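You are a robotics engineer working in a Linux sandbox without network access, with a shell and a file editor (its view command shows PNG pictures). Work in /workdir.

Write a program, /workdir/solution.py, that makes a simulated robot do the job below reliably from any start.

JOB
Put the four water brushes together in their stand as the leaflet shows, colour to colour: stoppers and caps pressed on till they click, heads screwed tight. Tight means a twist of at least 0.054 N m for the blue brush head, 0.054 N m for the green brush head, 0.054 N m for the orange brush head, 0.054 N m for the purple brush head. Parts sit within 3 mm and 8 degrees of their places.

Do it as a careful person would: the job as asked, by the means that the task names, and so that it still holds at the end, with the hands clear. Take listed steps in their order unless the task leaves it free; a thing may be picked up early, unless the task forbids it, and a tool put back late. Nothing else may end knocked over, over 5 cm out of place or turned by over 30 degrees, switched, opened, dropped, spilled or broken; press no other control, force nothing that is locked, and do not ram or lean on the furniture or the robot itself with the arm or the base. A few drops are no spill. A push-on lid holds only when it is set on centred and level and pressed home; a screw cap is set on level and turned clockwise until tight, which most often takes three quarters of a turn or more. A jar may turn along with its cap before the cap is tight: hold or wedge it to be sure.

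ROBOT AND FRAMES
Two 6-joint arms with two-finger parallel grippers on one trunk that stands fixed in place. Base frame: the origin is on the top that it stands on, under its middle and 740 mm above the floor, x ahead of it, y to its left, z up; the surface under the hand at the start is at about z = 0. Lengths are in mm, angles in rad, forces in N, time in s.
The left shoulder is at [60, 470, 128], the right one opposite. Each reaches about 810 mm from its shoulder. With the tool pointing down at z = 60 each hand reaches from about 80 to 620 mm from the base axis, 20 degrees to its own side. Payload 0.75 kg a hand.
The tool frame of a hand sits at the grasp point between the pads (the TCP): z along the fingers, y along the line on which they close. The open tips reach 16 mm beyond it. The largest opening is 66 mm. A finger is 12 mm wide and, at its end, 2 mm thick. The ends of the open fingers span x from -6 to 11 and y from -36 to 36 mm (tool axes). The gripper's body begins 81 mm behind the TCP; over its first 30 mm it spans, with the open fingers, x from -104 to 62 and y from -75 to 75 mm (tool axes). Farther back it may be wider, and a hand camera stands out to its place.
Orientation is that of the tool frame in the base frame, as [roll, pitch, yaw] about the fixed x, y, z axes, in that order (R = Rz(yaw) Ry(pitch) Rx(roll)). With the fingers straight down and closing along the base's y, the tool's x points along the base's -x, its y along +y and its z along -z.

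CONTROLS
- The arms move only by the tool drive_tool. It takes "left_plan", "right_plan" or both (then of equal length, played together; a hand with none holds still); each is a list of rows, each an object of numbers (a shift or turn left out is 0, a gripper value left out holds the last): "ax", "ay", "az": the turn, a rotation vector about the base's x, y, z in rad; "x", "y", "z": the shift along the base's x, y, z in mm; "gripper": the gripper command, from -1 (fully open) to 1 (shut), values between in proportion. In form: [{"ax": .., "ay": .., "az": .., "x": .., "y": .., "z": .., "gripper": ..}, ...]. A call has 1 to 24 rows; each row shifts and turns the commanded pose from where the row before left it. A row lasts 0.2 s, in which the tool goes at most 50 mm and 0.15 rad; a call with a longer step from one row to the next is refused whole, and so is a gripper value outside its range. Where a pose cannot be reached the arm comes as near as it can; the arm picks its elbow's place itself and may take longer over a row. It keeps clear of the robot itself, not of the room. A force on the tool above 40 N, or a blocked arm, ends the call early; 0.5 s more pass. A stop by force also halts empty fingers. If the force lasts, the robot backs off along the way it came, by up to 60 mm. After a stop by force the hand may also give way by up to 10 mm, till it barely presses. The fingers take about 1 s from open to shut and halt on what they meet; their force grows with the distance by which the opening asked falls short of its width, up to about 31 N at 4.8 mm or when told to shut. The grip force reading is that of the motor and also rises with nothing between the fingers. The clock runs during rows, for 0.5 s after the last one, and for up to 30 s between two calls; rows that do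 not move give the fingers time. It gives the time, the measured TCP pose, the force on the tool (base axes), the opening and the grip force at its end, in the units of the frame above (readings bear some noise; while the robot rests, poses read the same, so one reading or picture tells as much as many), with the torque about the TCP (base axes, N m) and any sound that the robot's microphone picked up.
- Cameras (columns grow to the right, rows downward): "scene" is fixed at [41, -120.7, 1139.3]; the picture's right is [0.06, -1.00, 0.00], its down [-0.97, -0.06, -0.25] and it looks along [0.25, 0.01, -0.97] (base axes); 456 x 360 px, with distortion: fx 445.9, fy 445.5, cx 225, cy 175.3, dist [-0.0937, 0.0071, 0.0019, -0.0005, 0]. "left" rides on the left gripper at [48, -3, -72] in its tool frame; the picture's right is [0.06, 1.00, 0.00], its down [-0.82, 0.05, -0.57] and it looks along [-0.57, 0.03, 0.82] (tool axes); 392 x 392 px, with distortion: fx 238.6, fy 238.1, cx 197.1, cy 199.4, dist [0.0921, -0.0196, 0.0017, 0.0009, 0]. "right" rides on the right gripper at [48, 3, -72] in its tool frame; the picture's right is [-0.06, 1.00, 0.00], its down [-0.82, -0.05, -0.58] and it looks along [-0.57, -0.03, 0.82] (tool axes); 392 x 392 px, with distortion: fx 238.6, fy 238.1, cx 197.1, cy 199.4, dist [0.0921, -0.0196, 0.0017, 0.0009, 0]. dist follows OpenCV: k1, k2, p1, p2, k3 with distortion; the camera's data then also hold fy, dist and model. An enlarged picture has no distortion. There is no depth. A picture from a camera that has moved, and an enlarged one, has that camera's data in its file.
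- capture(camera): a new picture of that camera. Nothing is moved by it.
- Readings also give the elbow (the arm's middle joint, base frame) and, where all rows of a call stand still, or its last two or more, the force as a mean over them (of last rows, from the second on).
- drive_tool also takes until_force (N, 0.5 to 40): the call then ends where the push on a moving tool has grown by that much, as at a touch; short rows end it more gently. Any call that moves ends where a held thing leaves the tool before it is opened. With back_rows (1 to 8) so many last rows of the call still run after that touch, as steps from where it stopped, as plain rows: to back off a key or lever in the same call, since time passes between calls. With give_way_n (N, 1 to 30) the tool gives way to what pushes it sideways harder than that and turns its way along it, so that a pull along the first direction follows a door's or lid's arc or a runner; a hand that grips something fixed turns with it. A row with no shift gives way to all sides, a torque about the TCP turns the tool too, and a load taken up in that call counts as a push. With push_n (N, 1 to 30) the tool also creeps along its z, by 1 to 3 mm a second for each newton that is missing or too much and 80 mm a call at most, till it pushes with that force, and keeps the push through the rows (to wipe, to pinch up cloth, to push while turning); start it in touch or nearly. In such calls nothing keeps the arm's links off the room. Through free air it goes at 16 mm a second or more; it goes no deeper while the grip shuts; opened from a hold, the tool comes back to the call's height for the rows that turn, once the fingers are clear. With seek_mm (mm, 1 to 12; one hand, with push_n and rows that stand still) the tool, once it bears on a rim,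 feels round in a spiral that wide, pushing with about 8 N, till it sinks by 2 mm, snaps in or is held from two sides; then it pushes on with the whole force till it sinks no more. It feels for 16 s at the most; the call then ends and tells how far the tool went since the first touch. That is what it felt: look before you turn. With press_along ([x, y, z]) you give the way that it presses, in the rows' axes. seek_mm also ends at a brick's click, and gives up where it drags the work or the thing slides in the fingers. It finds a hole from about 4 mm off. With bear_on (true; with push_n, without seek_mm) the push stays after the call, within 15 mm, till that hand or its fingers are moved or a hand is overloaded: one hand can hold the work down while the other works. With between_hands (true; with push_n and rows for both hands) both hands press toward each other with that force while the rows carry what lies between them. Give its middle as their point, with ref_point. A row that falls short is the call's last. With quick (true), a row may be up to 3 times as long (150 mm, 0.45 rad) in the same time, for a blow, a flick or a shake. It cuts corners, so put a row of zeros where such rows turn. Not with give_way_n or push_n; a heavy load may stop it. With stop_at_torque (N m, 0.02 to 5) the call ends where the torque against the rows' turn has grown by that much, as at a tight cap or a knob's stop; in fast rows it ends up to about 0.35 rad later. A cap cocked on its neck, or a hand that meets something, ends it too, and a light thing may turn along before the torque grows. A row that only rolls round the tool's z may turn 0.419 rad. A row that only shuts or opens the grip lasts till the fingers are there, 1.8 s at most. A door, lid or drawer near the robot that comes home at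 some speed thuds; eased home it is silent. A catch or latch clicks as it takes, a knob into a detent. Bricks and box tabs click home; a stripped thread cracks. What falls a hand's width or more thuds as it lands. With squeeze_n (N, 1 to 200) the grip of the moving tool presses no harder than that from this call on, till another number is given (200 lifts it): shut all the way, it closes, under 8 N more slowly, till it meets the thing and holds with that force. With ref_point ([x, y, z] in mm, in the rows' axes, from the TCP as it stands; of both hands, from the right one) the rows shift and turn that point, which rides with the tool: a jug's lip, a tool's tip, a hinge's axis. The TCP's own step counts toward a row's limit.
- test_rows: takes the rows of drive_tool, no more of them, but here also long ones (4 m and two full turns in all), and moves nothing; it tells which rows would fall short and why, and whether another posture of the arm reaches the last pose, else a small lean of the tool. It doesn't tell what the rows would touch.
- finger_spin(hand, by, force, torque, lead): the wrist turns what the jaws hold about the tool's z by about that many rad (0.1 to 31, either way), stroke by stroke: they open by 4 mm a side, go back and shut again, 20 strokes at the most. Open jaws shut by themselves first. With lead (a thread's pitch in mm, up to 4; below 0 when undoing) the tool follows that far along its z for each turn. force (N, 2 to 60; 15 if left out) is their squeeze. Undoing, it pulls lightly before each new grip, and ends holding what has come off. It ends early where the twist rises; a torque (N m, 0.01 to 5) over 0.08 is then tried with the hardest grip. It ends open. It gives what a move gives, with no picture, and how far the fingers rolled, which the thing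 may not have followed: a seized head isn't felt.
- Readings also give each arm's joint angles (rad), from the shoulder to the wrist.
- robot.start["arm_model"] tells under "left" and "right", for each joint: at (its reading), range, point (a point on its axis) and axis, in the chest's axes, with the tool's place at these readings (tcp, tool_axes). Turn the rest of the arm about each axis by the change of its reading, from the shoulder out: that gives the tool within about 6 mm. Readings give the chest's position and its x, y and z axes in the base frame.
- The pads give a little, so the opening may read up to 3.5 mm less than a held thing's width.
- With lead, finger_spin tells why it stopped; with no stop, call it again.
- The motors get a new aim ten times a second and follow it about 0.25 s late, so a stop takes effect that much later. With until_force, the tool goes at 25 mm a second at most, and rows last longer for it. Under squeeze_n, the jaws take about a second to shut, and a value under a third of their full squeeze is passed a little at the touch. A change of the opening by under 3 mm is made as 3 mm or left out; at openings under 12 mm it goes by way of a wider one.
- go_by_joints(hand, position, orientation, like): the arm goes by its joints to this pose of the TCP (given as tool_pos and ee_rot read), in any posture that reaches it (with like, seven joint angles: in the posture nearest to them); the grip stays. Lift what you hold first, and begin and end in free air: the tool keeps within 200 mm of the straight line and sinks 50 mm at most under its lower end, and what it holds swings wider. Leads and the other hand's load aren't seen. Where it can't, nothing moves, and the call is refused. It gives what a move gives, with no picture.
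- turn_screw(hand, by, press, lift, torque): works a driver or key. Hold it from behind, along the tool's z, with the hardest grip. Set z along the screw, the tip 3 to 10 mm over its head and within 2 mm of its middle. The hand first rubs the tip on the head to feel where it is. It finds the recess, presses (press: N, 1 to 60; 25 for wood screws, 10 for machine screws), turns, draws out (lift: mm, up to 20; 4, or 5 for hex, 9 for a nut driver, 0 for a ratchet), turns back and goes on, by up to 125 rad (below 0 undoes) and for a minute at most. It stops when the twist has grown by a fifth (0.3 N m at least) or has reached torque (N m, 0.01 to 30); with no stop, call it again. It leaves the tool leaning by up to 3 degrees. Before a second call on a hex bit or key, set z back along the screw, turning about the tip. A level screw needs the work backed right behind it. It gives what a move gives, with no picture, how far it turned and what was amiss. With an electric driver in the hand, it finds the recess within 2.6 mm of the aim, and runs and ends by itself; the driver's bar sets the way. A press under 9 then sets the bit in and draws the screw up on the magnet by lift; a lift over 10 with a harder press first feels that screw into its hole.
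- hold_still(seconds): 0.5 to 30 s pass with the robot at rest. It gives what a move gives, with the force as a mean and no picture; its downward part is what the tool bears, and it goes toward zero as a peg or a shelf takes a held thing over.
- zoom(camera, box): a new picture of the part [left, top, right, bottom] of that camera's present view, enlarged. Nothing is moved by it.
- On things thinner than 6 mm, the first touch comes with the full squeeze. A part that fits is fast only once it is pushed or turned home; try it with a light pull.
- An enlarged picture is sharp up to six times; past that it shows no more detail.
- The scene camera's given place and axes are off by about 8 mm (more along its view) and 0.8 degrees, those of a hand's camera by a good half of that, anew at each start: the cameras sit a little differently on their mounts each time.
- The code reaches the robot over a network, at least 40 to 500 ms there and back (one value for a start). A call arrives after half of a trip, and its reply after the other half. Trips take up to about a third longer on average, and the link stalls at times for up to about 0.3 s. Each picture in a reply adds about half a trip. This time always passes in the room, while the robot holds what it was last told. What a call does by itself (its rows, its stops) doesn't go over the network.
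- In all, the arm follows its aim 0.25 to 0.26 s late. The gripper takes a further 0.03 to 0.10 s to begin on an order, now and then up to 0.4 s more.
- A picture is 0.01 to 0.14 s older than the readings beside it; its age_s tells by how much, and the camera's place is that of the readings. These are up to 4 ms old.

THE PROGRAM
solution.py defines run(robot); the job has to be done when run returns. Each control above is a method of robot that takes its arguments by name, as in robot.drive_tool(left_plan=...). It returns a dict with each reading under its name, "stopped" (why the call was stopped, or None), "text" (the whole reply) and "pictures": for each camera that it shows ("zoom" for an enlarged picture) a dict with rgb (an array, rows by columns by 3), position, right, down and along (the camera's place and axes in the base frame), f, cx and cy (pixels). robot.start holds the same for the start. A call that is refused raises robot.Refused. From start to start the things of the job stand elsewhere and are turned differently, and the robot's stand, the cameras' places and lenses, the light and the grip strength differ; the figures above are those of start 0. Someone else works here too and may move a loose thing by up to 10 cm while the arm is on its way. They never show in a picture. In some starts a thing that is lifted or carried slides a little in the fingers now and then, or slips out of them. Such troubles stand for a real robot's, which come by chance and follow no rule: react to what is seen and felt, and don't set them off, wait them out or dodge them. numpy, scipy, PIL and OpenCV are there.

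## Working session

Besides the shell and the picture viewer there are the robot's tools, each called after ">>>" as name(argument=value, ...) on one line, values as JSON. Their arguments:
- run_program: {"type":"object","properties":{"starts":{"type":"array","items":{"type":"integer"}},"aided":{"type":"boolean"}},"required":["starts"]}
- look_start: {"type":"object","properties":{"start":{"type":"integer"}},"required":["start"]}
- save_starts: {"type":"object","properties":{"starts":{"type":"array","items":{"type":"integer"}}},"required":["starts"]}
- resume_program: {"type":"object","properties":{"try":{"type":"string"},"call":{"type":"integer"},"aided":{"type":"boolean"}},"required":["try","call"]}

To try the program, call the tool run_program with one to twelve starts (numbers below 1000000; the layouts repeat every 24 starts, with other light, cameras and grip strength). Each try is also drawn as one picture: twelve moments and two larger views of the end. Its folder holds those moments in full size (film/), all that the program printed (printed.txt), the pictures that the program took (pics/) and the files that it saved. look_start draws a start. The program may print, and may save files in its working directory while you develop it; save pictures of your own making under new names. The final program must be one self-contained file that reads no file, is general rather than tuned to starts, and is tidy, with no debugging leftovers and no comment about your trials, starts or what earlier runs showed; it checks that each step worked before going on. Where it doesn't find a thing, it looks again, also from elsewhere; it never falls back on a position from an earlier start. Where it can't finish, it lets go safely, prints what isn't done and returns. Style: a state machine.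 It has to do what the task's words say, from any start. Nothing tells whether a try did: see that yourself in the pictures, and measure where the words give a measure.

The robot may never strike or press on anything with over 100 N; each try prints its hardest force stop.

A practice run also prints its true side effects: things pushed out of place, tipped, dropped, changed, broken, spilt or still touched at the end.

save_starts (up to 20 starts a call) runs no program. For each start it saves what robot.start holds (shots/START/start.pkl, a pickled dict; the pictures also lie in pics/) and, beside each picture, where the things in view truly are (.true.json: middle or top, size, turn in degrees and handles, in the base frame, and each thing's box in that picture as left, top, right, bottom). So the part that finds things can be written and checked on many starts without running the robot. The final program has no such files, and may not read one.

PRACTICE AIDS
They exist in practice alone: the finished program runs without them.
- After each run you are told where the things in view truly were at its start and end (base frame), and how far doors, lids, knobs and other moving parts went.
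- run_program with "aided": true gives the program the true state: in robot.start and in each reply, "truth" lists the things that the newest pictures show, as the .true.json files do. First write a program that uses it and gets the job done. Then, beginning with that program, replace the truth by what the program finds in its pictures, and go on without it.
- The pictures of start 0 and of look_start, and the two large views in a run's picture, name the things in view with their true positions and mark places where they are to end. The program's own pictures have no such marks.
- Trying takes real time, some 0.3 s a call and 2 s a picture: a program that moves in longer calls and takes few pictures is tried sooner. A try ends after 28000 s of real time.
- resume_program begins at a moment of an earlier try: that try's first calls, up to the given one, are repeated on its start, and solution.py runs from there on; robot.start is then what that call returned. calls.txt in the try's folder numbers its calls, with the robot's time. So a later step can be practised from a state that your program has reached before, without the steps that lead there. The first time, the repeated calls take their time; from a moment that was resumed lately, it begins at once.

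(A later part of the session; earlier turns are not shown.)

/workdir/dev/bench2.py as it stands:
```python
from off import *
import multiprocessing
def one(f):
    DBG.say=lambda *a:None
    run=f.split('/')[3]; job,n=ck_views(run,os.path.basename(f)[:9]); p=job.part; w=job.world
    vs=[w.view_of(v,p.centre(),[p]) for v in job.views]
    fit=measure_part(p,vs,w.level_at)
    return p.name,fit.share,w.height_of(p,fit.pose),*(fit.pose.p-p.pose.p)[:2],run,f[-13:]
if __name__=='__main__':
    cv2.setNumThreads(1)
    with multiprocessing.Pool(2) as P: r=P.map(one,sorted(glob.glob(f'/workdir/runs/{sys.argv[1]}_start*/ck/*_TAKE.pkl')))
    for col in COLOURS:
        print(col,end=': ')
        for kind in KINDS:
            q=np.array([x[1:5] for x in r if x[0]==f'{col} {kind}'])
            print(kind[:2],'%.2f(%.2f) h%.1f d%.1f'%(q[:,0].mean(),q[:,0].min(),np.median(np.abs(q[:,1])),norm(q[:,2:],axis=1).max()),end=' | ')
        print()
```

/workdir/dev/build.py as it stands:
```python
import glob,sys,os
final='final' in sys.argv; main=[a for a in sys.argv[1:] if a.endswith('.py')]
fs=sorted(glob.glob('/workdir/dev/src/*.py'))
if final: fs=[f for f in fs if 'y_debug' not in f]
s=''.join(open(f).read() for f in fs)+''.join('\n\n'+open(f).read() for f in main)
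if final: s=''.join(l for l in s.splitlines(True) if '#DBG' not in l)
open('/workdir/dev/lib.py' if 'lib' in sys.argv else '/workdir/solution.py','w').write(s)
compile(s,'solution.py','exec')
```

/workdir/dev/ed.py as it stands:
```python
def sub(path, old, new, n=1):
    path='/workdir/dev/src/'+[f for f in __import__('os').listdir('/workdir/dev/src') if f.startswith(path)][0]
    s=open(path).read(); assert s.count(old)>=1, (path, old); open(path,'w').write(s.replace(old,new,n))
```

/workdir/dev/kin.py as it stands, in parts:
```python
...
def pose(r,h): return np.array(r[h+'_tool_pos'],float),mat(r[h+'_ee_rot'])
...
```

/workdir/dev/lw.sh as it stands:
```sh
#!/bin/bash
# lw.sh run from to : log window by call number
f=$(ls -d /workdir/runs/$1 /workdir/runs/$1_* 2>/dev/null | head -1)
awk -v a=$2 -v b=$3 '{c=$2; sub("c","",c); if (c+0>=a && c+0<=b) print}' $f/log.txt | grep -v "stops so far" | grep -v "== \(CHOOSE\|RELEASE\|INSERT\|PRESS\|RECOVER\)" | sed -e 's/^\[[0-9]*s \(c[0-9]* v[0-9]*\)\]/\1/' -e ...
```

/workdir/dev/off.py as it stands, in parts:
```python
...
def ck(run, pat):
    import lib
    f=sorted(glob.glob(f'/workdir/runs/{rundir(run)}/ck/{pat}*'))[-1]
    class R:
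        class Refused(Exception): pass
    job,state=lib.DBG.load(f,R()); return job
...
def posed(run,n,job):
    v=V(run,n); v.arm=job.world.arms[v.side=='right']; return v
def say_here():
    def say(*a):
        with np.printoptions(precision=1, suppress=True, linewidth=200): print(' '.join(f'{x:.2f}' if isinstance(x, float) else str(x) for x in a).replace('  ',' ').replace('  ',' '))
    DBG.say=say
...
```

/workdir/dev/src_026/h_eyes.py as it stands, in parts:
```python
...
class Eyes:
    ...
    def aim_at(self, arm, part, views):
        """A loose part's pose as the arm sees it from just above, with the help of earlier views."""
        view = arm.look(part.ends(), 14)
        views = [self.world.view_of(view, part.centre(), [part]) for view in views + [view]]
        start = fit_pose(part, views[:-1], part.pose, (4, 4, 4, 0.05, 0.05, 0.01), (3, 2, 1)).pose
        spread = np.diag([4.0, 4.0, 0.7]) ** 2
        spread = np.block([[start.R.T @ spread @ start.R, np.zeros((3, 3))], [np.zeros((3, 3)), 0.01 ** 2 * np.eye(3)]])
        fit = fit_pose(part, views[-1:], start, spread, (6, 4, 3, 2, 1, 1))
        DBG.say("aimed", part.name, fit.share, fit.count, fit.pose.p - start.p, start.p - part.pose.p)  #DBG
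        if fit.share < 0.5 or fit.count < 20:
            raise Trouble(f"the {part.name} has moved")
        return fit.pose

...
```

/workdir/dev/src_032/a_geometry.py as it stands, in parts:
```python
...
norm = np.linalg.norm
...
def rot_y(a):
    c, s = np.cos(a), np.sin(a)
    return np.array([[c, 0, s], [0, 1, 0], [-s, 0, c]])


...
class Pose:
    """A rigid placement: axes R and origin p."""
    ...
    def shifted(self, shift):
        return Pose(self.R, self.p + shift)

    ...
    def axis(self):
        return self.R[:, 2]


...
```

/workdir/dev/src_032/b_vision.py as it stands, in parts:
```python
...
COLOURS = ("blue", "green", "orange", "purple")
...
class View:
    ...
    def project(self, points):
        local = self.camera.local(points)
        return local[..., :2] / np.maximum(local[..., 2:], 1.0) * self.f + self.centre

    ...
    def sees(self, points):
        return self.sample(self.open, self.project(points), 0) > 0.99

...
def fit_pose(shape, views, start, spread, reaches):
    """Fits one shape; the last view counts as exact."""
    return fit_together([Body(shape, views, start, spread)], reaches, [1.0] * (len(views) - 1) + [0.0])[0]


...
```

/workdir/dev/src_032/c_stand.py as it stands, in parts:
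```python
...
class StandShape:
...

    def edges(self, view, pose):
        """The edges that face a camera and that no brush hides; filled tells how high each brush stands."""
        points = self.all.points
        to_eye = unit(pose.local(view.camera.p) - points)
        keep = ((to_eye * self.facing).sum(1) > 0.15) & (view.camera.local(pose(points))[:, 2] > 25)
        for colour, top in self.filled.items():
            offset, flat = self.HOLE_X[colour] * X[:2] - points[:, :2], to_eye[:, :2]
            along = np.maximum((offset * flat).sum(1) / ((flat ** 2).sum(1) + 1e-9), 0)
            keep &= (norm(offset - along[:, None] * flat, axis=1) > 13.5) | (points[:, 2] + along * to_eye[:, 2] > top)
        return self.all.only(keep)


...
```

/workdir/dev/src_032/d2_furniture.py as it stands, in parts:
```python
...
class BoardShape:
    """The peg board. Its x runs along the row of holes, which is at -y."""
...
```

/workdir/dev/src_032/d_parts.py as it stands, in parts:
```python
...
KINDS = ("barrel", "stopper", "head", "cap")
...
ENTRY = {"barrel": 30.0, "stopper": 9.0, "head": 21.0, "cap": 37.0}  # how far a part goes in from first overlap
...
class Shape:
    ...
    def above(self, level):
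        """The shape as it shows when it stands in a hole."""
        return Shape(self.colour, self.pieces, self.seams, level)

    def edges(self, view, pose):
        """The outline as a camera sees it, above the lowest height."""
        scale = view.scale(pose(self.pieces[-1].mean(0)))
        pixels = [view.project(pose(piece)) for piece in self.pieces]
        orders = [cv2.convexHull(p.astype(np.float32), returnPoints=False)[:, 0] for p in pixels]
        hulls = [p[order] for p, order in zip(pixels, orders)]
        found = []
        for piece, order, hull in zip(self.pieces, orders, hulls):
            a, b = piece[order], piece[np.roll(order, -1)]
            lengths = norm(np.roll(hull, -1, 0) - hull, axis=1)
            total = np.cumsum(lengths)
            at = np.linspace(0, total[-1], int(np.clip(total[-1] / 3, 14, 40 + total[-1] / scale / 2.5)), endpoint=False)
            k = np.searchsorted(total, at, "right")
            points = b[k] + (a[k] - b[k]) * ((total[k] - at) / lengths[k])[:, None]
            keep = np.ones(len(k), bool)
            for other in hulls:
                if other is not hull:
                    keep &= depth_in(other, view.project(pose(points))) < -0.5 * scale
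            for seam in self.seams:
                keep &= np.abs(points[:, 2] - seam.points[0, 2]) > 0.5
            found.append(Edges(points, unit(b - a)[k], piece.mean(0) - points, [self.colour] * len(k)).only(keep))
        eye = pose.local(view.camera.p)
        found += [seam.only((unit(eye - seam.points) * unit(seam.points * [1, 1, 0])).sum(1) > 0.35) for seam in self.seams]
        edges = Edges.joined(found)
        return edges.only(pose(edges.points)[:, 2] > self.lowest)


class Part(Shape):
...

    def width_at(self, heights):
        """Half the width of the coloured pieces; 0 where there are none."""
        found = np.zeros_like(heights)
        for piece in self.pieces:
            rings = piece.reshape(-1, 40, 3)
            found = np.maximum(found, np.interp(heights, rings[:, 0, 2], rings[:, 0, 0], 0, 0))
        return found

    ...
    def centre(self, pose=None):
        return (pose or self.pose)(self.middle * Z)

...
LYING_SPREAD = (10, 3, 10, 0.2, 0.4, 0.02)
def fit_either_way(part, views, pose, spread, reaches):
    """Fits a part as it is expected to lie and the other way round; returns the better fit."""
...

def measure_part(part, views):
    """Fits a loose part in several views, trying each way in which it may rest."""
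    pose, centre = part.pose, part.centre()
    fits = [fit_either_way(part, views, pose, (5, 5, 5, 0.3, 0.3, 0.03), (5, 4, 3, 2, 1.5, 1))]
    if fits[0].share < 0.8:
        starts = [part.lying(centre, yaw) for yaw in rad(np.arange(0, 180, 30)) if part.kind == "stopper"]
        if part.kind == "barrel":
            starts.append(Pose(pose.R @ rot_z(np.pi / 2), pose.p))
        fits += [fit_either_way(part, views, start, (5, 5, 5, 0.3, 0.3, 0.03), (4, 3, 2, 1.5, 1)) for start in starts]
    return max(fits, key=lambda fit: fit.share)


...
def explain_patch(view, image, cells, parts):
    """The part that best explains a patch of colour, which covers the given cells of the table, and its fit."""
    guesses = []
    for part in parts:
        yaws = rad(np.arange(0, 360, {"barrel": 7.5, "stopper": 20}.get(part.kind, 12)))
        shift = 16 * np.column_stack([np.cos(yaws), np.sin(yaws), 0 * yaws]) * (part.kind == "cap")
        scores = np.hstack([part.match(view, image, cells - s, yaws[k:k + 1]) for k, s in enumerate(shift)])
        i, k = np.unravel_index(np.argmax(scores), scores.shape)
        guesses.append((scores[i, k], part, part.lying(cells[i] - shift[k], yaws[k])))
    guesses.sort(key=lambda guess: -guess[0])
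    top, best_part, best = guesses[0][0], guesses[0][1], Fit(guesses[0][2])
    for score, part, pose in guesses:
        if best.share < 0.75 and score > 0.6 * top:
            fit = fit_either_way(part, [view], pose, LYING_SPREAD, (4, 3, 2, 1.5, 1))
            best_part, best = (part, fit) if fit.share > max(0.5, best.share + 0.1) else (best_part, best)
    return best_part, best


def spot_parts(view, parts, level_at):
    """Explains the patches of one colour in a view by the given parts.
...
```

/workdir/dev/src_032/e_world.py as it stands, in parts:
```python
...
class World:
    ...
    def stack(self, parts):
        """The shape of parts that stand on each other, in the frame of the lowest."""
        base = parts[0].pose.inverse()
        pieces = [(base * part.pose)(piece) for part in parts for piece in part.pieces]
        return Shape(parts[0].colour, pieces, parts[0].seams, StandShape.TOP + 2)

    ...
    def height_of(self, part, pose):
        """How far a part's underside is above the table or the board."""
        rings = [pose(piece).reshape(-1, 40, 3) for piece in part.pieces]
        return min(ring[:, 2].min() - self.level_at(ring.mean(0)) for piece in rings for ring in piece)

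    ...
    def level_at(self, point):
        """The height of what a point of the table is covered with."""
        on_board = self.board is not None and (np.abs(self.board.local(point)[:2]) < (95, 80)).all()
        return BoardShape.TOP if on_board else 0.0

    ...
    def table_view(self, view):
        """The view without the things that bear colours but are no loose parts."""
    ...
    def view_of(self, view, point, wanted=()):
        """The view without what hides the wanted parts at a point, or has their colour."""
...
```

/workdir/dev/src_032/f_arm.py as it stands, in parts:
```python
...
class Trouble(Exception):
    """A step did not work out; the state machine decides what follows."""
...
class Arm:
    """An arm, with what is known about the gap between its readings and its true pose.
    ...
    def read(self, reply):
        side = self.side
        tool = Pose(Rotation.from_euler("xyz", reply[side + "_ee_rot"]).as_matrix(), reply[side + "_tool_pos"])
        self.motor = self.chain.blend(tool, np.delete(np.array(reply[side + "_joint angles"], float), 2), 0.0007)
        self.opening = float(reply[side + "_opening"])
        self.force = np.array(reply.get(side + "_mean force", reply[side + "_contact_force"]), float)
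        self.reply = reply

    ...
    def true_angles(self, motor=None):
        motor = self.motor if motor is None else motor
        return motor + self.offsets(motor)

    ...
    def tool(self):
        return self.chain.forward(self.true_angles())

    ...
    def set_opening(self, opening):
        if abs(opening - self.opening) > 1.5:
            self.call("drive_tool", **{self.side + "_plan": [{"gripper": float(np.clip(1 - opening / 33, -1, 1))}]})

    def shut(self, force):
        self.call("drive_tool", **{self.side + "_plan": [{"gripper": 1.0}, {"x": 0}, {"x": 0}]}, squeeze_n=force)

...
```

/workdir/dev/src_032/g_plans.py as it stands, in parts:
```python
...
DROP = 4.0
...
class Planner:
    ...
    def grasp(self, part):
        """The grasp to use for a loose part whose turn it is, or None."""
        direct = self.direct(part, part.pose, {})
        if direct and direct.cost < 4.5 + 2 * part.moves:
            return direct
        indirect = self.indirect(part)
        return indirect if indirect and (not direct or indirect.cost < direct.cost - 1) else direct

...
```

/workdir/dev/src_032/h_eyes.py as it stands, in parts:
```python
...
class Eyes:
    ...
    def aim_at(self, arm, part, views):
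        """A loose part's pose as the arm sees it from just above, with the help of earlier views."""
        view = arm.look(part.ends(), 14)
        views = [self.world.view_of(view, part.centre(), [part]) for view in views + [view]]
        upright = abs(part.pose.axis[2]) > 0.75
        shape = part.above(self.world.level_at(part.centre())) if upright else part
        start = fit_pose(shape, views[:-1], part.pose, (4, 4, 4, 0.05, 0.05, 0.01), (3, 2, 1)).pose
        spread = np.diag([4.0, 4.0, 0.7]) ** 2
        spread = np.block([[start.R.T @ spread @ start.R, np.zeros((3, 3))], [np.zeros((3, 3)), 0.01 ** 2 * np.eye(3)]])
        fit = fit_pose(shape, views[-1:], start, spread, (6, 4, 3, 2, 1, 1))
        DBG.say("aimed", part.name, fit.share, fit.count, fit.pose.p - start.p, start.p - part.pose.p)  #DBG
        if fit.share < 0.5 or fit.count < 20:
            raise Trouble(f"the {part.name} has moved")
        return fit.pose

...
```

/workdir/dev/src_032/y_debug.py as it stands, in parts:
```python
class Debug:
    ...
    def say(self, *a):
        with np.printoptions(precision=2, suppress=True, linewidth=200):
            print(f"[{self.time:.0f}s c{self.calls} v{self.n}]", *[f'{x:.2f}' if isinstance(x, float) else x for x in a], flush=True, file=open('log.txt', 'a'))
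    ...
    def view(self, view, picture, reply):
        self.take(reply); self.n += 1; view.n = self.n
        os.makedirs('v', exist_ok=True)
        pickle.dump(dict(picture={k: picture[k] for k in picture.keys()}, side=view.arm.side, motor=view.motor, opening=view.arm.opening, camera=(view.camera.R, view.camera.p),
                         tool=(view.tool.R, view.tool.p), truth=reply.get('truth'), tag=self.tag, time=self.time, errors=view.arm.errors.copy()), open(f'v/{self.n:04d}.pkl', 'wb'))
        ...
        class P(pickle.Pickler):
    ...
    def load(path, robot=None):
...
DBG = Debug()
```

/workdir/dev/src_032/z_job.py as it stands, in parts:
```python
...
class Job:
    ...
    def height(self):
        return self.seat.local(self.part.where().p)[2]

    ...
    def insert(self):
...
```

```bash
cd /workdir/dev && cat > /tmp/e1.py <<'E'
from ed import sub
sub('d_','''    def edges(self, view, pose):
        """The outline as a camera sees it, above the lowest height."""
        scale = view.scale(pose(self.pieces[-1].mean(0)))
        pixels = [view.project(pose(piece)) for piece in self.pieces]
''','''    def showing(self, pose):
        """The pieces that show when it has a pose."""
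        return self.pieces

    def edges(self, view, pose):
        """The outline as a camera sees it, above the lowest height."""
        pieces = self.showing(pose)
        scale = view.scale(pose(pieces[-1].mean(0)))
        pixels = [view.project(pose(piece)) for piece in pieces]
''')
sub('d_','zip(self.pieces, orders, hulls)','zip(pieces, orders, hulls)')
sub('d_','''    def width_at(self''','''    def showing(self, pose):
        """A stopper may stand with its narrow end in a hole of the board."""
        sunk = self.kind == "stopper" and pose.axis[2] > 0.9 and pose.p[2] < BoardShape.TOP - 3
        return self.pieces[1:] if sunk else self.pieces

    def width_at(self''')
sub('d_','''def measure_part(part, views):''','''def fit_standing(part, views, centre):
    """Fits a stopper that stands near a point: in a hole of the board, or on its wide end."""
    starts = [Pose(rot_y(np.pi), centre + part.middle * Z)]
    if centre[2] > BoardShape.TOP - 3:
        starts.insert(0, Pose(p=(*centre[:2], BoardShape.TOP - ENTRY["stopper"])))
    fits = [fit_pose(part, views, start, (5, 5, 1.5, 0.04, 0.04, 0.02), (5, 4, 3, 2, 1.5, 1)) for start in starts]
    return max(fits, key=lambda fit: fit.share + 0.04 * (fit is fits[0]))


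def measure_part(part, views):''')
sub('d_','''    if fits[0].share < 0.8:
        starts = [part.lying''','''    if part.kind == "stopper" and (fits[0].share < 0.8 or abs(pose.axis[2]) > 0.75):
        standing = fit_standing(part, views, centre)
        fits[0] = standing if standing.share > fits[0].share - 0.05 else fits[0]
    if fits[0].share < 0.8:
        starts = [part.lying''')
sub('d_','''            fit = fit_either_way(part, [view], pose, LYING_SPREAD, (4, 3, 2, 1.5, 1))
''','''            fit = fit_either_way(part, [view], pose, LYING_SPREAD, (4, 3, 2, 1.5, 1))
            if part.kind == "stopper" and fit.share < 0.75:
                standing = fit_standing(part, [view], cells.mean(0))
                fit = standing if standing.share > 0.85 else fit
''')
sub('e_','for piece in part.pieces]\n        return min(ring','for piece in part.showing(pose)]\n        return min(ring')
sub('h_','''        upright = abs(part.pose.axis[2]) > 0.75
        shape = part.above(self.world.level_at(part.centre())) if upright else part
        start = fit_pose(shape,''','''        start = fit_pose(part,''')
sub('h_','fit = fit_pose(shape, views[-1:], start','fit = fit_pose(part, views[-1:], start')
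E
python3 -c "exec(open('/tmp/e1.py').read())" && python3 build.py lib && cat > /tmp/t.py <<'E'
from off import *
np.set_printoptions(precision=2,suppress=True,linewidth=200)
for run,c in (('032_start37','0354_FIND'),('029_start13','0304_INSP')):
    DBG.say=lambda *a:None
    job=ck(run,c); w=job.world; P=np.array([286,-252,16.])
    part=w.parts['stopper','blue']
    for n in range(19,150):
        v=posed(run,n,job)
        if v.tag.startswith(('SURVEY','FIND','INSPECT blue stopper')) and v.sees(P[None,None]).all():
            got=spot_parts(w.table_view(v),[p for p in w.parts.values() if p.colour=='blue' and not p.placed],w.level_at)
            got=[g for g in got if norm(g[0].centre(g[1].pose)-P)<50]
            print(n,round(v.scale(P),2),[(p.kind,round(float(f.share),2),round(x,2),p.centre(f.pose).round(),f.pose.axis) for p,f,x in got])
            if v.tag.startswith('INSPECT') and posed(run,n+1,job).tag==v.tag and got:
                part.pose=got[0][1].pose; vs=[v,posed(run,n+1,job)]
                f=measure_part(part,[w.view_of(u,P,[part]) for u in vs]); print('   measured',f.share,f.count,f.pose.p,f.pose.axis,w.height_of(part,f.pose))
                part.pose=f.pose.shifted(-w.height_of(part,f.pose)*Z)
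                u=posed(run,n+2,job); u.arm.look=lambda *a:u; say_here()
                try: job.eyes.aim_at(u.arm,part,vs)
                except Trouble as t: print(t)
                p=job.planner.grasp(part); print('   ',p.direct,p.cost,np.degrees(p.hold.tilt))
E
PYTHONPATH=.:$PYTHONPATH python3 /tmp/t.py
```

```text
28 1.42 [('stopper', 1.0, 1.0, array([ 284., -253.,   17.]), array([-0.,  0.,  1.]))]
29 1.52 [('stopper', 1.0, 1.0, array([ 284., -254.,   17.]), array([0.01, 0.01, 1.  ]))]
69 2.76 [('stopper', 1.0, 1.0, array([ 284., -253.,   16.]), array([ 0., -0.,  1.]))]
80 1.54 [('stopper', 0.91, 1.0, array([ 285., -253.,   17.]), array([-0.01,  0.01,  1.  ]))]
85 2.76 [('stopper', 1.0, 1.0, array([ 284., -253.,   16.]), array([-0.,  0.,  1.]))]
94 1.28 [('stopper', 1.0, 1.0, array([ 285., -253.,   17.]), array([-0.  ,  0.01,  1.  ]))]
95 1.7 [('stopper', 0.92, 1.0, array([ 284., -253.,   17.]), array([-0.01,  0.01,  1.  ]))]
96 1.67 [('stopper', 0.88, 1.0, array([ 284., -255.,   17.]), array([ 0.01, -0.  ,  1.  ]))]
101 2.77 [('stopper', 1.0, 1.0, array([ 284., -253.,   16.]), array([-0.,  0.,  1.]))]
138 1.54 [('stopper', 1.0, 1.0, array([ 285., -253.,   17.]), array([-0.01,  0.01,  1.  ]))]
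143 2.76 [('stopper', 0.94, 1.0, array([ 287., -259.,   13.]), array([-0.02,  0.85,  0.52]))]
144 5.31 [('stopper', 0.85, 1.0, array([ 287., -254.,   20.]), array([0.03, 0.79, 0.61]))]
   measured 0.9130434782608695 105 [ 287.76 -254.85    4.41] [-0.    0.03  1.  ] -0.7813003513776469
aimed blue stopper 0.70 40 [-4.5 1.7 0.2] [-0. 0.1 -0.8]
    True 1.0760600532936657 59.99999999999999
145 5.28 [('stopper', 0.95, 1.0, array([ 288., -254.,   16.]), array([-0.01,  0.01,  1.  ]))]
28 1.41 [('stopper', 0.9, 1.0, array([ 283., -253.,   17.]), array([0., 0., 1.]))]
29 1.52 [('stopper', 0.9, 1.0, array([ 283., -254.,   17.]), array([0.01, 0.01, 1.  ]))]
69 5.27 [('stopper', 1.0, 1.0, array([ 283., -253.,   17.]), array([-0.  ,  0.01,  1.  ]))]
   measured 0.9649122807017544 110 [ 282.89 -253.65    4.85] [0.   0.01 1.  ] -0.22389380128693404
aimed blue stopper 0.78 45 [0.1 0.5 0.1] [-0. -0.1 -0.3]
    True 1.0993994445124005 59.99999999999999
70 5.18 [('stopper', 0.82, 1.0, array([ 283., -250.,   23.]), array([-0.  , -0.33, -0.95]))]
72 5.5 [('stopper', 1.0, 1.0, array([ 283., -253.,   17.]), array([-0.,  0.,  1.]))]
   measured 0.9473684210526315 108 [ 283.58 -253.16    5.1 ] [-0.  0.  1.] 0.08212666013698566
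aimed blue stopper 0.71 41 [-0.6 -0.3 -0.1] [-0. -0. 0.1]
    True 1.0788435460841563 59.99999999999999
73 5.26 [('stopper', 0.9, 1.0, array([ 284., -253.,   17.]), array([-0.,  0.,  1.]))]
104 5.43 [('stopper', 1.0, 1.0, array([ 283., -254.,   17.]), array([0.01, 0.17, 0.99]))]
   measured 0.8495575221238938 96 [ 284.06 -254.94    4.57] [-0.04  0.11  0.99] -1.2017157514543868
aimed blue stopper 0.81 47 [-0.8 1. 0.1] [ 0.4 -0.8 -1.3]
    True 1.083293813614792 59.99999999999999
105 5.39 [('stopper', 0.93, 1.0, array([ 283., -253.,   17.]), array([0.01, 0.  , 1.  ]))]
```

```bash
cd /workdir/dev && sed -i 's/measure_part(p,vs,w.level_at)/measure_part(p,vs)/' bench2.py && (time python3 bench2.py 032) 2>&1 | grep -v "^$\|user\|sys"; (time python3 bench3.py orange) 2>&1 | cut -c1-700 | grep -v "^$\|user\|sys"
```

```text
blue: ba 0.96(0.81) h0.8 d0.1 | st 0.95(0.86) h0.6 d2.7 | he 0.95(0.86) h0.6 d0.1 | ca 0.96(0.91) h1.0 d0.0 | 
green: ba 0.96(0.89) h1.1 d0.2 | st 0.93(0.81) h0.8 d0.1 | he 0.93(0.83) h0.6 d0.1 | ca 0.95(0.90) h0.8 d0.0 | 
orange: ba 0.98(0.75) h0.8 d0.0 | st 0.98(0.91) h0.5 d0.0 | he 0.94(0.85) h0.3 d0.1 | ca 0.97(0.93) h1.0 d0.0 | 
purple: ba 0.99(0.95) h1.3 d0.1 | st 0.94(0.81) h1.3 d0.0 | he 0.97(0.90) h0.6 d0.1 | ca 0.96(0.88) h1.0 d0.0 | 
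real	0m9.199s
barrel 23 found 1.00 good 0.96 false>.5 0 wrong>.5 0 false leads 8
stopper 58 found 1.00 good 0.97 false>.5 0 wrong>.5 0 false leads 1
head 43 found 1.00 good 1.00 false>.5 0 wrong>.5 0 false leads 3
cap 54 found 0.98 good 0.96 false>.5 0 wrong>.5 1 false leads 3
[('30_19', 34, 'ca', 0)]
[('30_19', 34, 'ca', 'w', 0.61)]
real	0m25.365s
```

```bash
cd /workdir/dev && ./lw.sh 032_start28 896 915;  ./lw.sh 032_start28 375 405; ./lw.sh 032_start28 478 505; echo; ./lw.sh 032_start35 190 220; echo; ./lw.sh 032_start27 172 205
```

```text
c896 v161 == CHECK blue cap
c896 v161 seating blue cap 0.88 112 place 0.86 72
c896 v161 sits [ 0.08 0.27 0.25 0.67 -0.05 -0.59]
c896 v161 truth [337.31 -33.53 150.53]
c896 v161 == INSPECT green cap
c900 v162 noted ['green cap'] unknown [] leads 3
c903 v163 measured green cap 0.97 205 [410.67 65.96 8.43] [ 0.11 -0.99 0.02]
c903 v163 height -0.90
c903 v163 plan right True across 1 22.00 28 27.00 1.13 [2.5 0. 8.83] [0.9 0.98 0.73 0.28 1.18 2.28]
c903 v163 == TAKE green cap
c904 v163 TROUBLE: no clear way
c904 v163 == INSPECT green cap
c907 v164 noted ['green cap'] unknown [] leads 3
c910 v165 measured green cap 0.96 206 [409.6 66.76 8.3 ] [ 0.11 -0.99 0.01]
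c910 v165 height -0.77
c910 v165 plan left True across 1 12.00 28 27.00 1.61 [2.5 0. 8.87] [ 0.91 0.95 0.76 -0.11 1.61 -0.55]
c910 v165 == TAKE green cap
c915 v166 aimed green cap 1.00 108 [0.72 0.36 0.19] [-0.02 0. -0.74]
c380 v89 held 0.85 120 [ 0.18 -0.14 0.16 0.08 -0.1 -0.04] place 0.92 210 [-0.01 -0.34 0.04 -0.24 0.1 1.42] slack [-0.85 0.63 -1.36 -1.62]
c380 v89 miss [-1.24 0.99 -3.16] 0.66
c384 v89 settled [-0.57 -0.22 1.48] 4
c385 v89 stage 2.00 [-2.11 -1.83 9.05] [-0.5 1.5 5.9] 10.40
c386 v89 pushed 2.00 [-2.56 -1.49 8.7 ] [5.7 4.77 7.83] 10.40
c388 v89 TROUBLE: the green stopper is caught on a rim
c390 v89 == LINE_UP green stopper
c400 v92 held 0.89 116 [ 0.25 1.56 0.38 0.09 0.38 -0.08] place 0.89 199 [-0.51 0.39 0.38 -0.36 0.13 -1.3 ] slack [-0.61 0.78 -2.59 -0.09]
c400 v92 miss [ -2.04 0.28 -10.01] 0.34
c402 v92 settled [ 0.31 -0.13 0.5 ] 2
c403 v92 stage 2.00 [-0.69 -0.38 3.6 ] [2.1 0.1 4.4] 10.30
c404 v92 press 12 [-0.55 -0.11 0.9 ] [2.07 2.5 7.8 ] 10.30
c405 v92 reply drive_tool right ['heard: snap']
c405 v92 press 20 [-0.29 0.57 -0.4 ] [-2.4 -1.32 11.65] heard: snap 10.40
c481 v108 held 0.99 86 [-0.04 -1.4 1.61 0.55 0.98 -0.01] place 0.98 153 [-1.31 0.08 -0.06 0.2 0.46 3.5 ] slack [ 0.35 -0.81 -0.55 0.01]
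c481 v108 miss [ 0.04 0.35 -9.87] 1.65
c485 v108 settled [-0.54 -0.05 0.57] 4
c486 v108 stage 2.00 [-1.91 -2.84 8.82] [0.8 0.8 6.9] 10.40
c487 v108 pushed 2.00 [-1.74 -1.43 8.81] [2.97 4.6 6.6 ] 10.40
c489 v108 TROUBLE: the purple stopper is caught on a rim
c491 v108 == LINE_UP purple stopper
c499 v111 held 0.86 80 [ 0.53 -0.01 0.01 0.03 -0.94 -0.13] place 0.96 155 [ 0.51 0.48 0.26 0.14 -0.17 -2.29] slack [-0.07 0.22 -0.14 -0.25]
c499 v111 miss [-1.82 -2.39 -9.71] 1.53
c505 v111 settled [ 1.4 0.3 -0.47] 6

c192 v49 noted ['orange barrel'] unknown [] leads 3
c195 v50 measured orange barrel 1.00 282 [394.37 97.87 8.38] [ 0.99 0.16 -0.01]
c195 v50 height 0.12
c195 v50 plan left False across -1 0.00 62 30.00 0.28 [2.5 0. 9.22] [ 0.82 0.65 1.31 0.01 1.18 -2.17]
c195 v50 == TAKE orange barrel
c199 v51 aimed orange barrel 0.98 135 [ 0.57 -0.04 -0.82] [-0.01 -0. 0.12]
c202 v51 shut 0.00 25.90 [ 0.03 -0.13 2.2 ] [ 2.96 -2.26 2.42]
c204 v51 TROUBLE: the fingers missed the orange barrel
c204 v51 == INSPECT orange barrel
c207 v52 gone: orange barrel
c207 v52 noted ['orange barrel'] unknown [] leads 3
c210 v53 noted ['orange barrel'] unknown [] leads 3
c213 v54 measured orange barrel 0.99 291 [393.7 175.61 8.03] [ 0.64 -0.77 0. ]
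c213 v54 height -0.08
c213 v54 plan left True across 1 12.00 50 30.00 1.31 [ 2.5 0. 10.07] [ 0.73 0.61 1.4 -0.02 1.34 -0.14]
c213 v54 == TAKE orange barrel
c216 v55 aimed orange barrel 0.99 159 [ 0.13 0.07 -0.02] [-0.01 -0.01 -0.06]
c220 v55 shut 19.80 33.00 [-0.68 -0.48 -0.66] [ 2.31 -1.11 4.28]

c177 v48 held 0.86 217 [ 0.33 0.4 -0.03 0.11 -0.07 -0.64] place 0.92 89 [ 0.82 0.6 -0.51 -0.01 -0. -0.06] slack [-0.37 -0.72 0.17 -1.32]
c177 v48 miss [ 1.28 -0.69 -7.85] 0.33
c183 v48 settled [-0.25 0.93 -0.54] 6
c184 v48 stage 21.00 [ 3.7 0.68 29.77] [-0.4 1.4 8.5] 20.00
c185 v48 pushed 21.00 [ 2.87 0.12 29.87] [ 1.05 -3.12 5.19] 20.00
c187 v48 TROUBLE: the green barrel is caught on a rim
c189 v48 == LINE_UP green barrel
c197 v51 held 0.84 254 [ 0.13 -0.34 0.08 -0.14 0.13 -1.63] place 0.98 108 [-0.21 -0.04 -0.3 0.02 -0.02 -0.05] slack [-0.56 -0.81 -0.86 0.39]
c197 v51 miss [ -0.51 2.76 -10.37] 0.76
c200 v51 settled [-0.43 -0.36 0.68] 3
c201 v51 stage 21.00 [ 0.06 0.7 26.01] [-0.9 4.4 6.7] 20.00
c202 v51 pushed 21.00 [-0.89 -0.79 19.67] [ 1.9 -1.46 3.43] 20.00
c204 v51 stage 4.00 [ 0.02 -0.02 4.41] [ 0.4 -0.2 3.2] 20.00
```

```bash
cd /workdir/runs && grep -h "TROUBLE" 02[4-9]*/log.txt 03*/log.txt | sed -e 's/.*TROUBLE: //' -e 's/\(blue\|green\|orange\|purple\) //' | cut -c1-110 | sort | uniq -c | sort -rn | head -50; grep -h "heard" 02[4-9]*/log.txt 03*/log.txt | grep reply | sed -e 's/.*heard/heard/' | cut -c1-60 | sort | uniq -c; grep -l "slipped\|left the tool" */log.txt
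```

```text
    168 no clear way
     50 no grasp fits the stopper
     35 the barrel is caught on a rim
     26 the stand is not where it was
     14 the barrel is not where it was
     11 the stopper is not to be seen
     11 the barrel has moved
     11 no grasp fits the barrel
     10 no grasp fits the head
      9 the stopper is caught on a rim
      9 the barrel does not look right
      6 the stopper is not seen in the fingers
      5 the stopper is not where it was
      5 the cap is not seen in the fingers
      5 a move was stopped (right hand out of reach, approached as far as the arm can: row 3 (row 3: the arm would mee
      4 the stopper has moved
      4 a move was stopped (right hand out of reach, approached as far as the arm can: row 1 (row 1: the arm would mee
      3 a move was stopped (right hand out of reach, approached as far as the arm can: row 2 (row 2: the arm would mee
      2 the fingers missed the stopper
      2 the cap is not where it was
      2 the cap is caught on a rim
      2 the cap has moved
      2 a pose is out of reach
      1 the stopper sits askew in the fingers
      1 the stopper is not in its place
      1 the stopper does not line up
      1 the stand is not to be seen
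      1 the place of the head is not where it was
      1 the head is not where it was
      1 the head is not seen in the fingers
      1 the head has moved
      1 the fingers missed the head
      1 the fingers missed the cap
      1 the fingers missed the barrel
      1 the barrel slipped out
      1 the barrel is not seen in the fingers
      1 no place to lay the stopper
      1 a move was stopped (stopped in row 6 (left hand): the held thing left the tool; the commanded pose is now the 
      1 a move was stopped (right hand out of reach, approached as far as the arm can: row 4 (row 4: the arm would mee
      1 a move fell short (stopped (right hand): the arm was blocked (upper arm on something outside); the commanded p
      1 a move fell short (None)
     12 heard: pop']
      2 heard: pop'] None
      7 heard: snap', 'hardest press of base, trunk or arm so far: 5
      1 heard: snap', 'stopped in row 4 (right hand): the force on t
    324 heard: snap']
     62 heard: snap'] None
014_start0/log.txt
020_start0/log.txt
021_start0/log.txt
024_start10/log.txt
024_start12/log.txt
024_start2/log.txt
024_start5/log.txt
024_start6/log.txt
024_start7/log.txt
024_start8/log.txt
024_start9/log.txt
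026_start1/log.txt
026_start5/log.txt
029_start11/log.txt
029_start15/log.txt
029_start16/log.txt
029_start17/log.txt
029_start18/log.txt
030_start10/log.txt
030_start12/log.txt
030_start15/log.txt
030_start23/log.txt
032_start27/log.txt
032_start28/log.txt
032_start35/log.txt
032_start44/log.txt
```

```bash
cd /workdir/runs && grep "slipped\|left the tool" 02[69]*/log.txt 03*/log.txt | grep -v "twist " | sed -e 's/\/log.txt//' | cut -c1-150 | head -30; grep -B6 -A12 "slipped out" 024*/log.txt | cut -c1-200 | head -40; grep "left the tool" 032*/log.txt | grep twist | cut -c1-260
```

```text
026_start1:[1388s c814 v144]    reply drive_tool right ['stopped in row 7 (right hand): the held thing left the tool']
026_start5:[1080s c660 v126]    reply drive_tool right ['stopped in row 21 (right hand): the held thing left the tool']
026_start5:[1106s c675 v126]    reply drive_tool right ['stopped in row 6 (right hand): the held thing left the tool']
029_start11:[809s c562 v110]    reply drive_tool right ['stopped in row 7 (right hand): the held thing left the tool']
029_start15:[988s c566 v116]    reply drive_tool left ['stopped in row 6 (left hand): the held thing left the tool']
029_start15:[1154s c646 v126]    reply drive_tool left ['stopped in row 6 (left hand): the held thing left the tool']
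029_start15:[1310s c721 v136]    reply drive_tool right ['stopped in row 22 (right hand): the held thing left the tool']
029_start16:[1096s c756 v148]    reply drive_tool left ['stopped in row 7 (left hand): the held thing left the tool']
029_start17:[1036s c700 v128]    reply drive_tool left ['stopped in row 7 (left hand): the held thing left the tool']
029_start18:[1495s c885 v168]    reply drive_tool right ['stopped in row 7 (right hand): the held thing left the tool']
030_start10:[742s c504 v106]    reply drive_tool left ['stopped in row 7 (left hand): the held thing left the tool']
030_start12:[1523s c855 v154]    reply drive_tool right ['stopped in row 7 (right hand): the held thing left the tool']
030_start15:[1002s c561 v115]    reply drive_tool left ['stopped in row 21 (left hand): the held thing left the tool']
030_start15:[1018s c569 v115]    reply drive_tool left ['stopped in row 7 (left hand): the held thing left the tool']
030_start23:[1419s c872 v151]    reply drive_tool left ['stopped in row 24 (left hand): the held thing left the tool']
032_start27:[1190s c757 v135]    reply drive_tool right ['stopped in row 7 (right hand): the held thing left the tool']
032_start28:[1579s c841 v151]    reply drive_tool left ['stopped in row 7 (left hand): the held thing left the tool']
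032_start35:[1236s c739 v133]    reply drive_tool right ['stopped in row 7 (right hand): the held thing left the tool']
032_start44:[1110s c684 v126]    reply drive_tool left ['stopped in row 7 (left hand): the held thing left the tool']
024_start6/log.txt-[247s c168 v46] == TAKE green barrel (real 213 cpu 17)
024_start6/log.txt-[251s c171 v47] aimed green barrel 0.95 146 [-0.52 -0.72 -0.68] [0.01 0.   0.7 ]
024_start6/log.txt-[257s c174 v47] shut 20.40 25.70 [-0.07 -0.34 -0.21] [0.61 0.3  4.69]
024_start6/log.txt-[261s c176 v47]    reply drive_tool left ['stopped in row 6 (left hand): the held thing left the tool; the commanded pose is now the measured one'] stopped in row 6 (left hand): the
024_start6/log.txt-[261s c176 v47] TROUBLE: a move was stopped (stopped in row 6 (left hand): the held thing left the tool; the commanded pose is now the measured one)
024_start6/log.txt-[261s c176 v47] == RECOVER green barrel (real 224 cpu 17)
024_start6/log.txt:[261s c176 v47] TROUBLE: the green barrel slipped out
024_start6/log.txt-[261s c176 v47] == RECOVER green barrel (real 224 cpu 17)
024_start6/log.txt-[261s c176 v47] == CHOOSE green barrel (real 224 cpu 17)
024_start6/log.txt-[261s c176 v47] == FIND orange barrel (real 224 cpu 17)
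024_start6/log.txt-[265s c180 v48] noted ['orange cap'] unknown ['green barrel', 'orange barrel', 'blue stopper', 'orange stopper'] leads 16
024_start6/log.txt-[269s c183 v49] noted ['orange cap'] unknown ['green barrel', 'orange barrel', 'blue stopper', 'orange stopper'] leads 17
024_start6/log.txt-[273s c186 v50] noted ['orange cap'] unknown ['green barrel', 'orange barrel', 'blue stopper', 'orange stopper'] leads 14
024_start6/log.txt-[276s c189 v51] noted ['orange cap'] unknown ['green barrel', 'orange barrel', 'blue stopper', 'orange stopper'] leads 14
024_start6/log.txt-[279s c192 v52] noted ['purple cap', 'orange cap'] unknown ['green barrel', 'orange barrel', 'blue stopper', 'orange stopper'] leads 12
024_start6/log.txt-[283s c195 v53] noted [] unknown ['green barrel', 'orange barrel', 'blue stopper', 'orange stopper'] leads 13
024_start6/log.txt-[287s c198 v54] noted ['orange cap'] unknown ['green barrel', 'orange barrel', 'blue stopper', 'orange stopper'] leads 12
024_start6/log.txt-[290s c201 v55] noted [] unknown ['green barrel', 'orange barrel', 'blue stopper', 'orange stopper'] leads 10
024_start6/log.txt-[345s c248 v70] noted 15 unknown [] leads 18
032_start27/log.txt:[1190s c757 v135] twist 1.20 stopped in row 7 (right hand): the held thing left the tool; the commanded pose is now the measured one [-0.01, 0.16, 0.04] 0.00 [ 5.85  9.9  21.6 ]
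032_start28/log.txt:[1579s c841 v151] twist 1.20 stopped in row 7 (left hand): the held thing left the tool; the commanded pose is now the measured one [-0.09, -0.02, -0.06] 0.00 [13.58  1.92 22.57]
032_start35/log.txt:[1236s c739 v133] twist 1.18 stopped in row 7 (right hand): the held thing left the tool; the commanded pose is now the measured one [0.13, 0.0, -0.15] 0.00 [-3.72 -8.51 25.2 ]
032_start44/log.txt:[1110s c684 v126] twist 1.20 stopped in row 7 (left hand): the held thing left the tool; the commanded pose is now the measured one [0.16, -0.03, -0.02] 0.00 [  7.88 -10.43  22.37]
```

```bash
cd /workdir/dev && cat > m_x.py <<'E'
def MAIN(job, state):
    rng = np.random.default_rng(int(abs(job.robot.start['left_tool_pos'][0]) * 10))
    drops = {f'{COLOURS[rng.integers(4)]} {kind}': ('lift', 'lift', 'swing')[rng.integers(3)] for kind in KINDS}
    DBG.say('drops', drops)
    def drop(arm, when):
        if arm.load and drops.get(arm.load.name) == when:
            del drops[arm.load.name]
            DBG.say('TROUBLE: INJECTED DROP', when, arm.tool().p)
            arm.set_opening(arm.opening + 8); arm.shut(200)
            raise Trouble('the held thing left the tool')
    swing, glide = Arm.swing, Arm.glide
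    def new_swing(arm, q):
        if arm.load and drops.get(arm.load.name) == 'swing':
            swing(arm, 0.6 * arm.true_angles() + 0.4 * q); drop(arm, 'swing')
        swing(arm, q)
    def new_glide(arm, *a, **k):
        r = glide(arm, *a, **k); drop(arm, 'lift'); return r
    Arm.swing, Arm.glide = new_swing, new_glide
    job.run(state)
E
python3 build.py m_x.py
```

```text
(no output)
```

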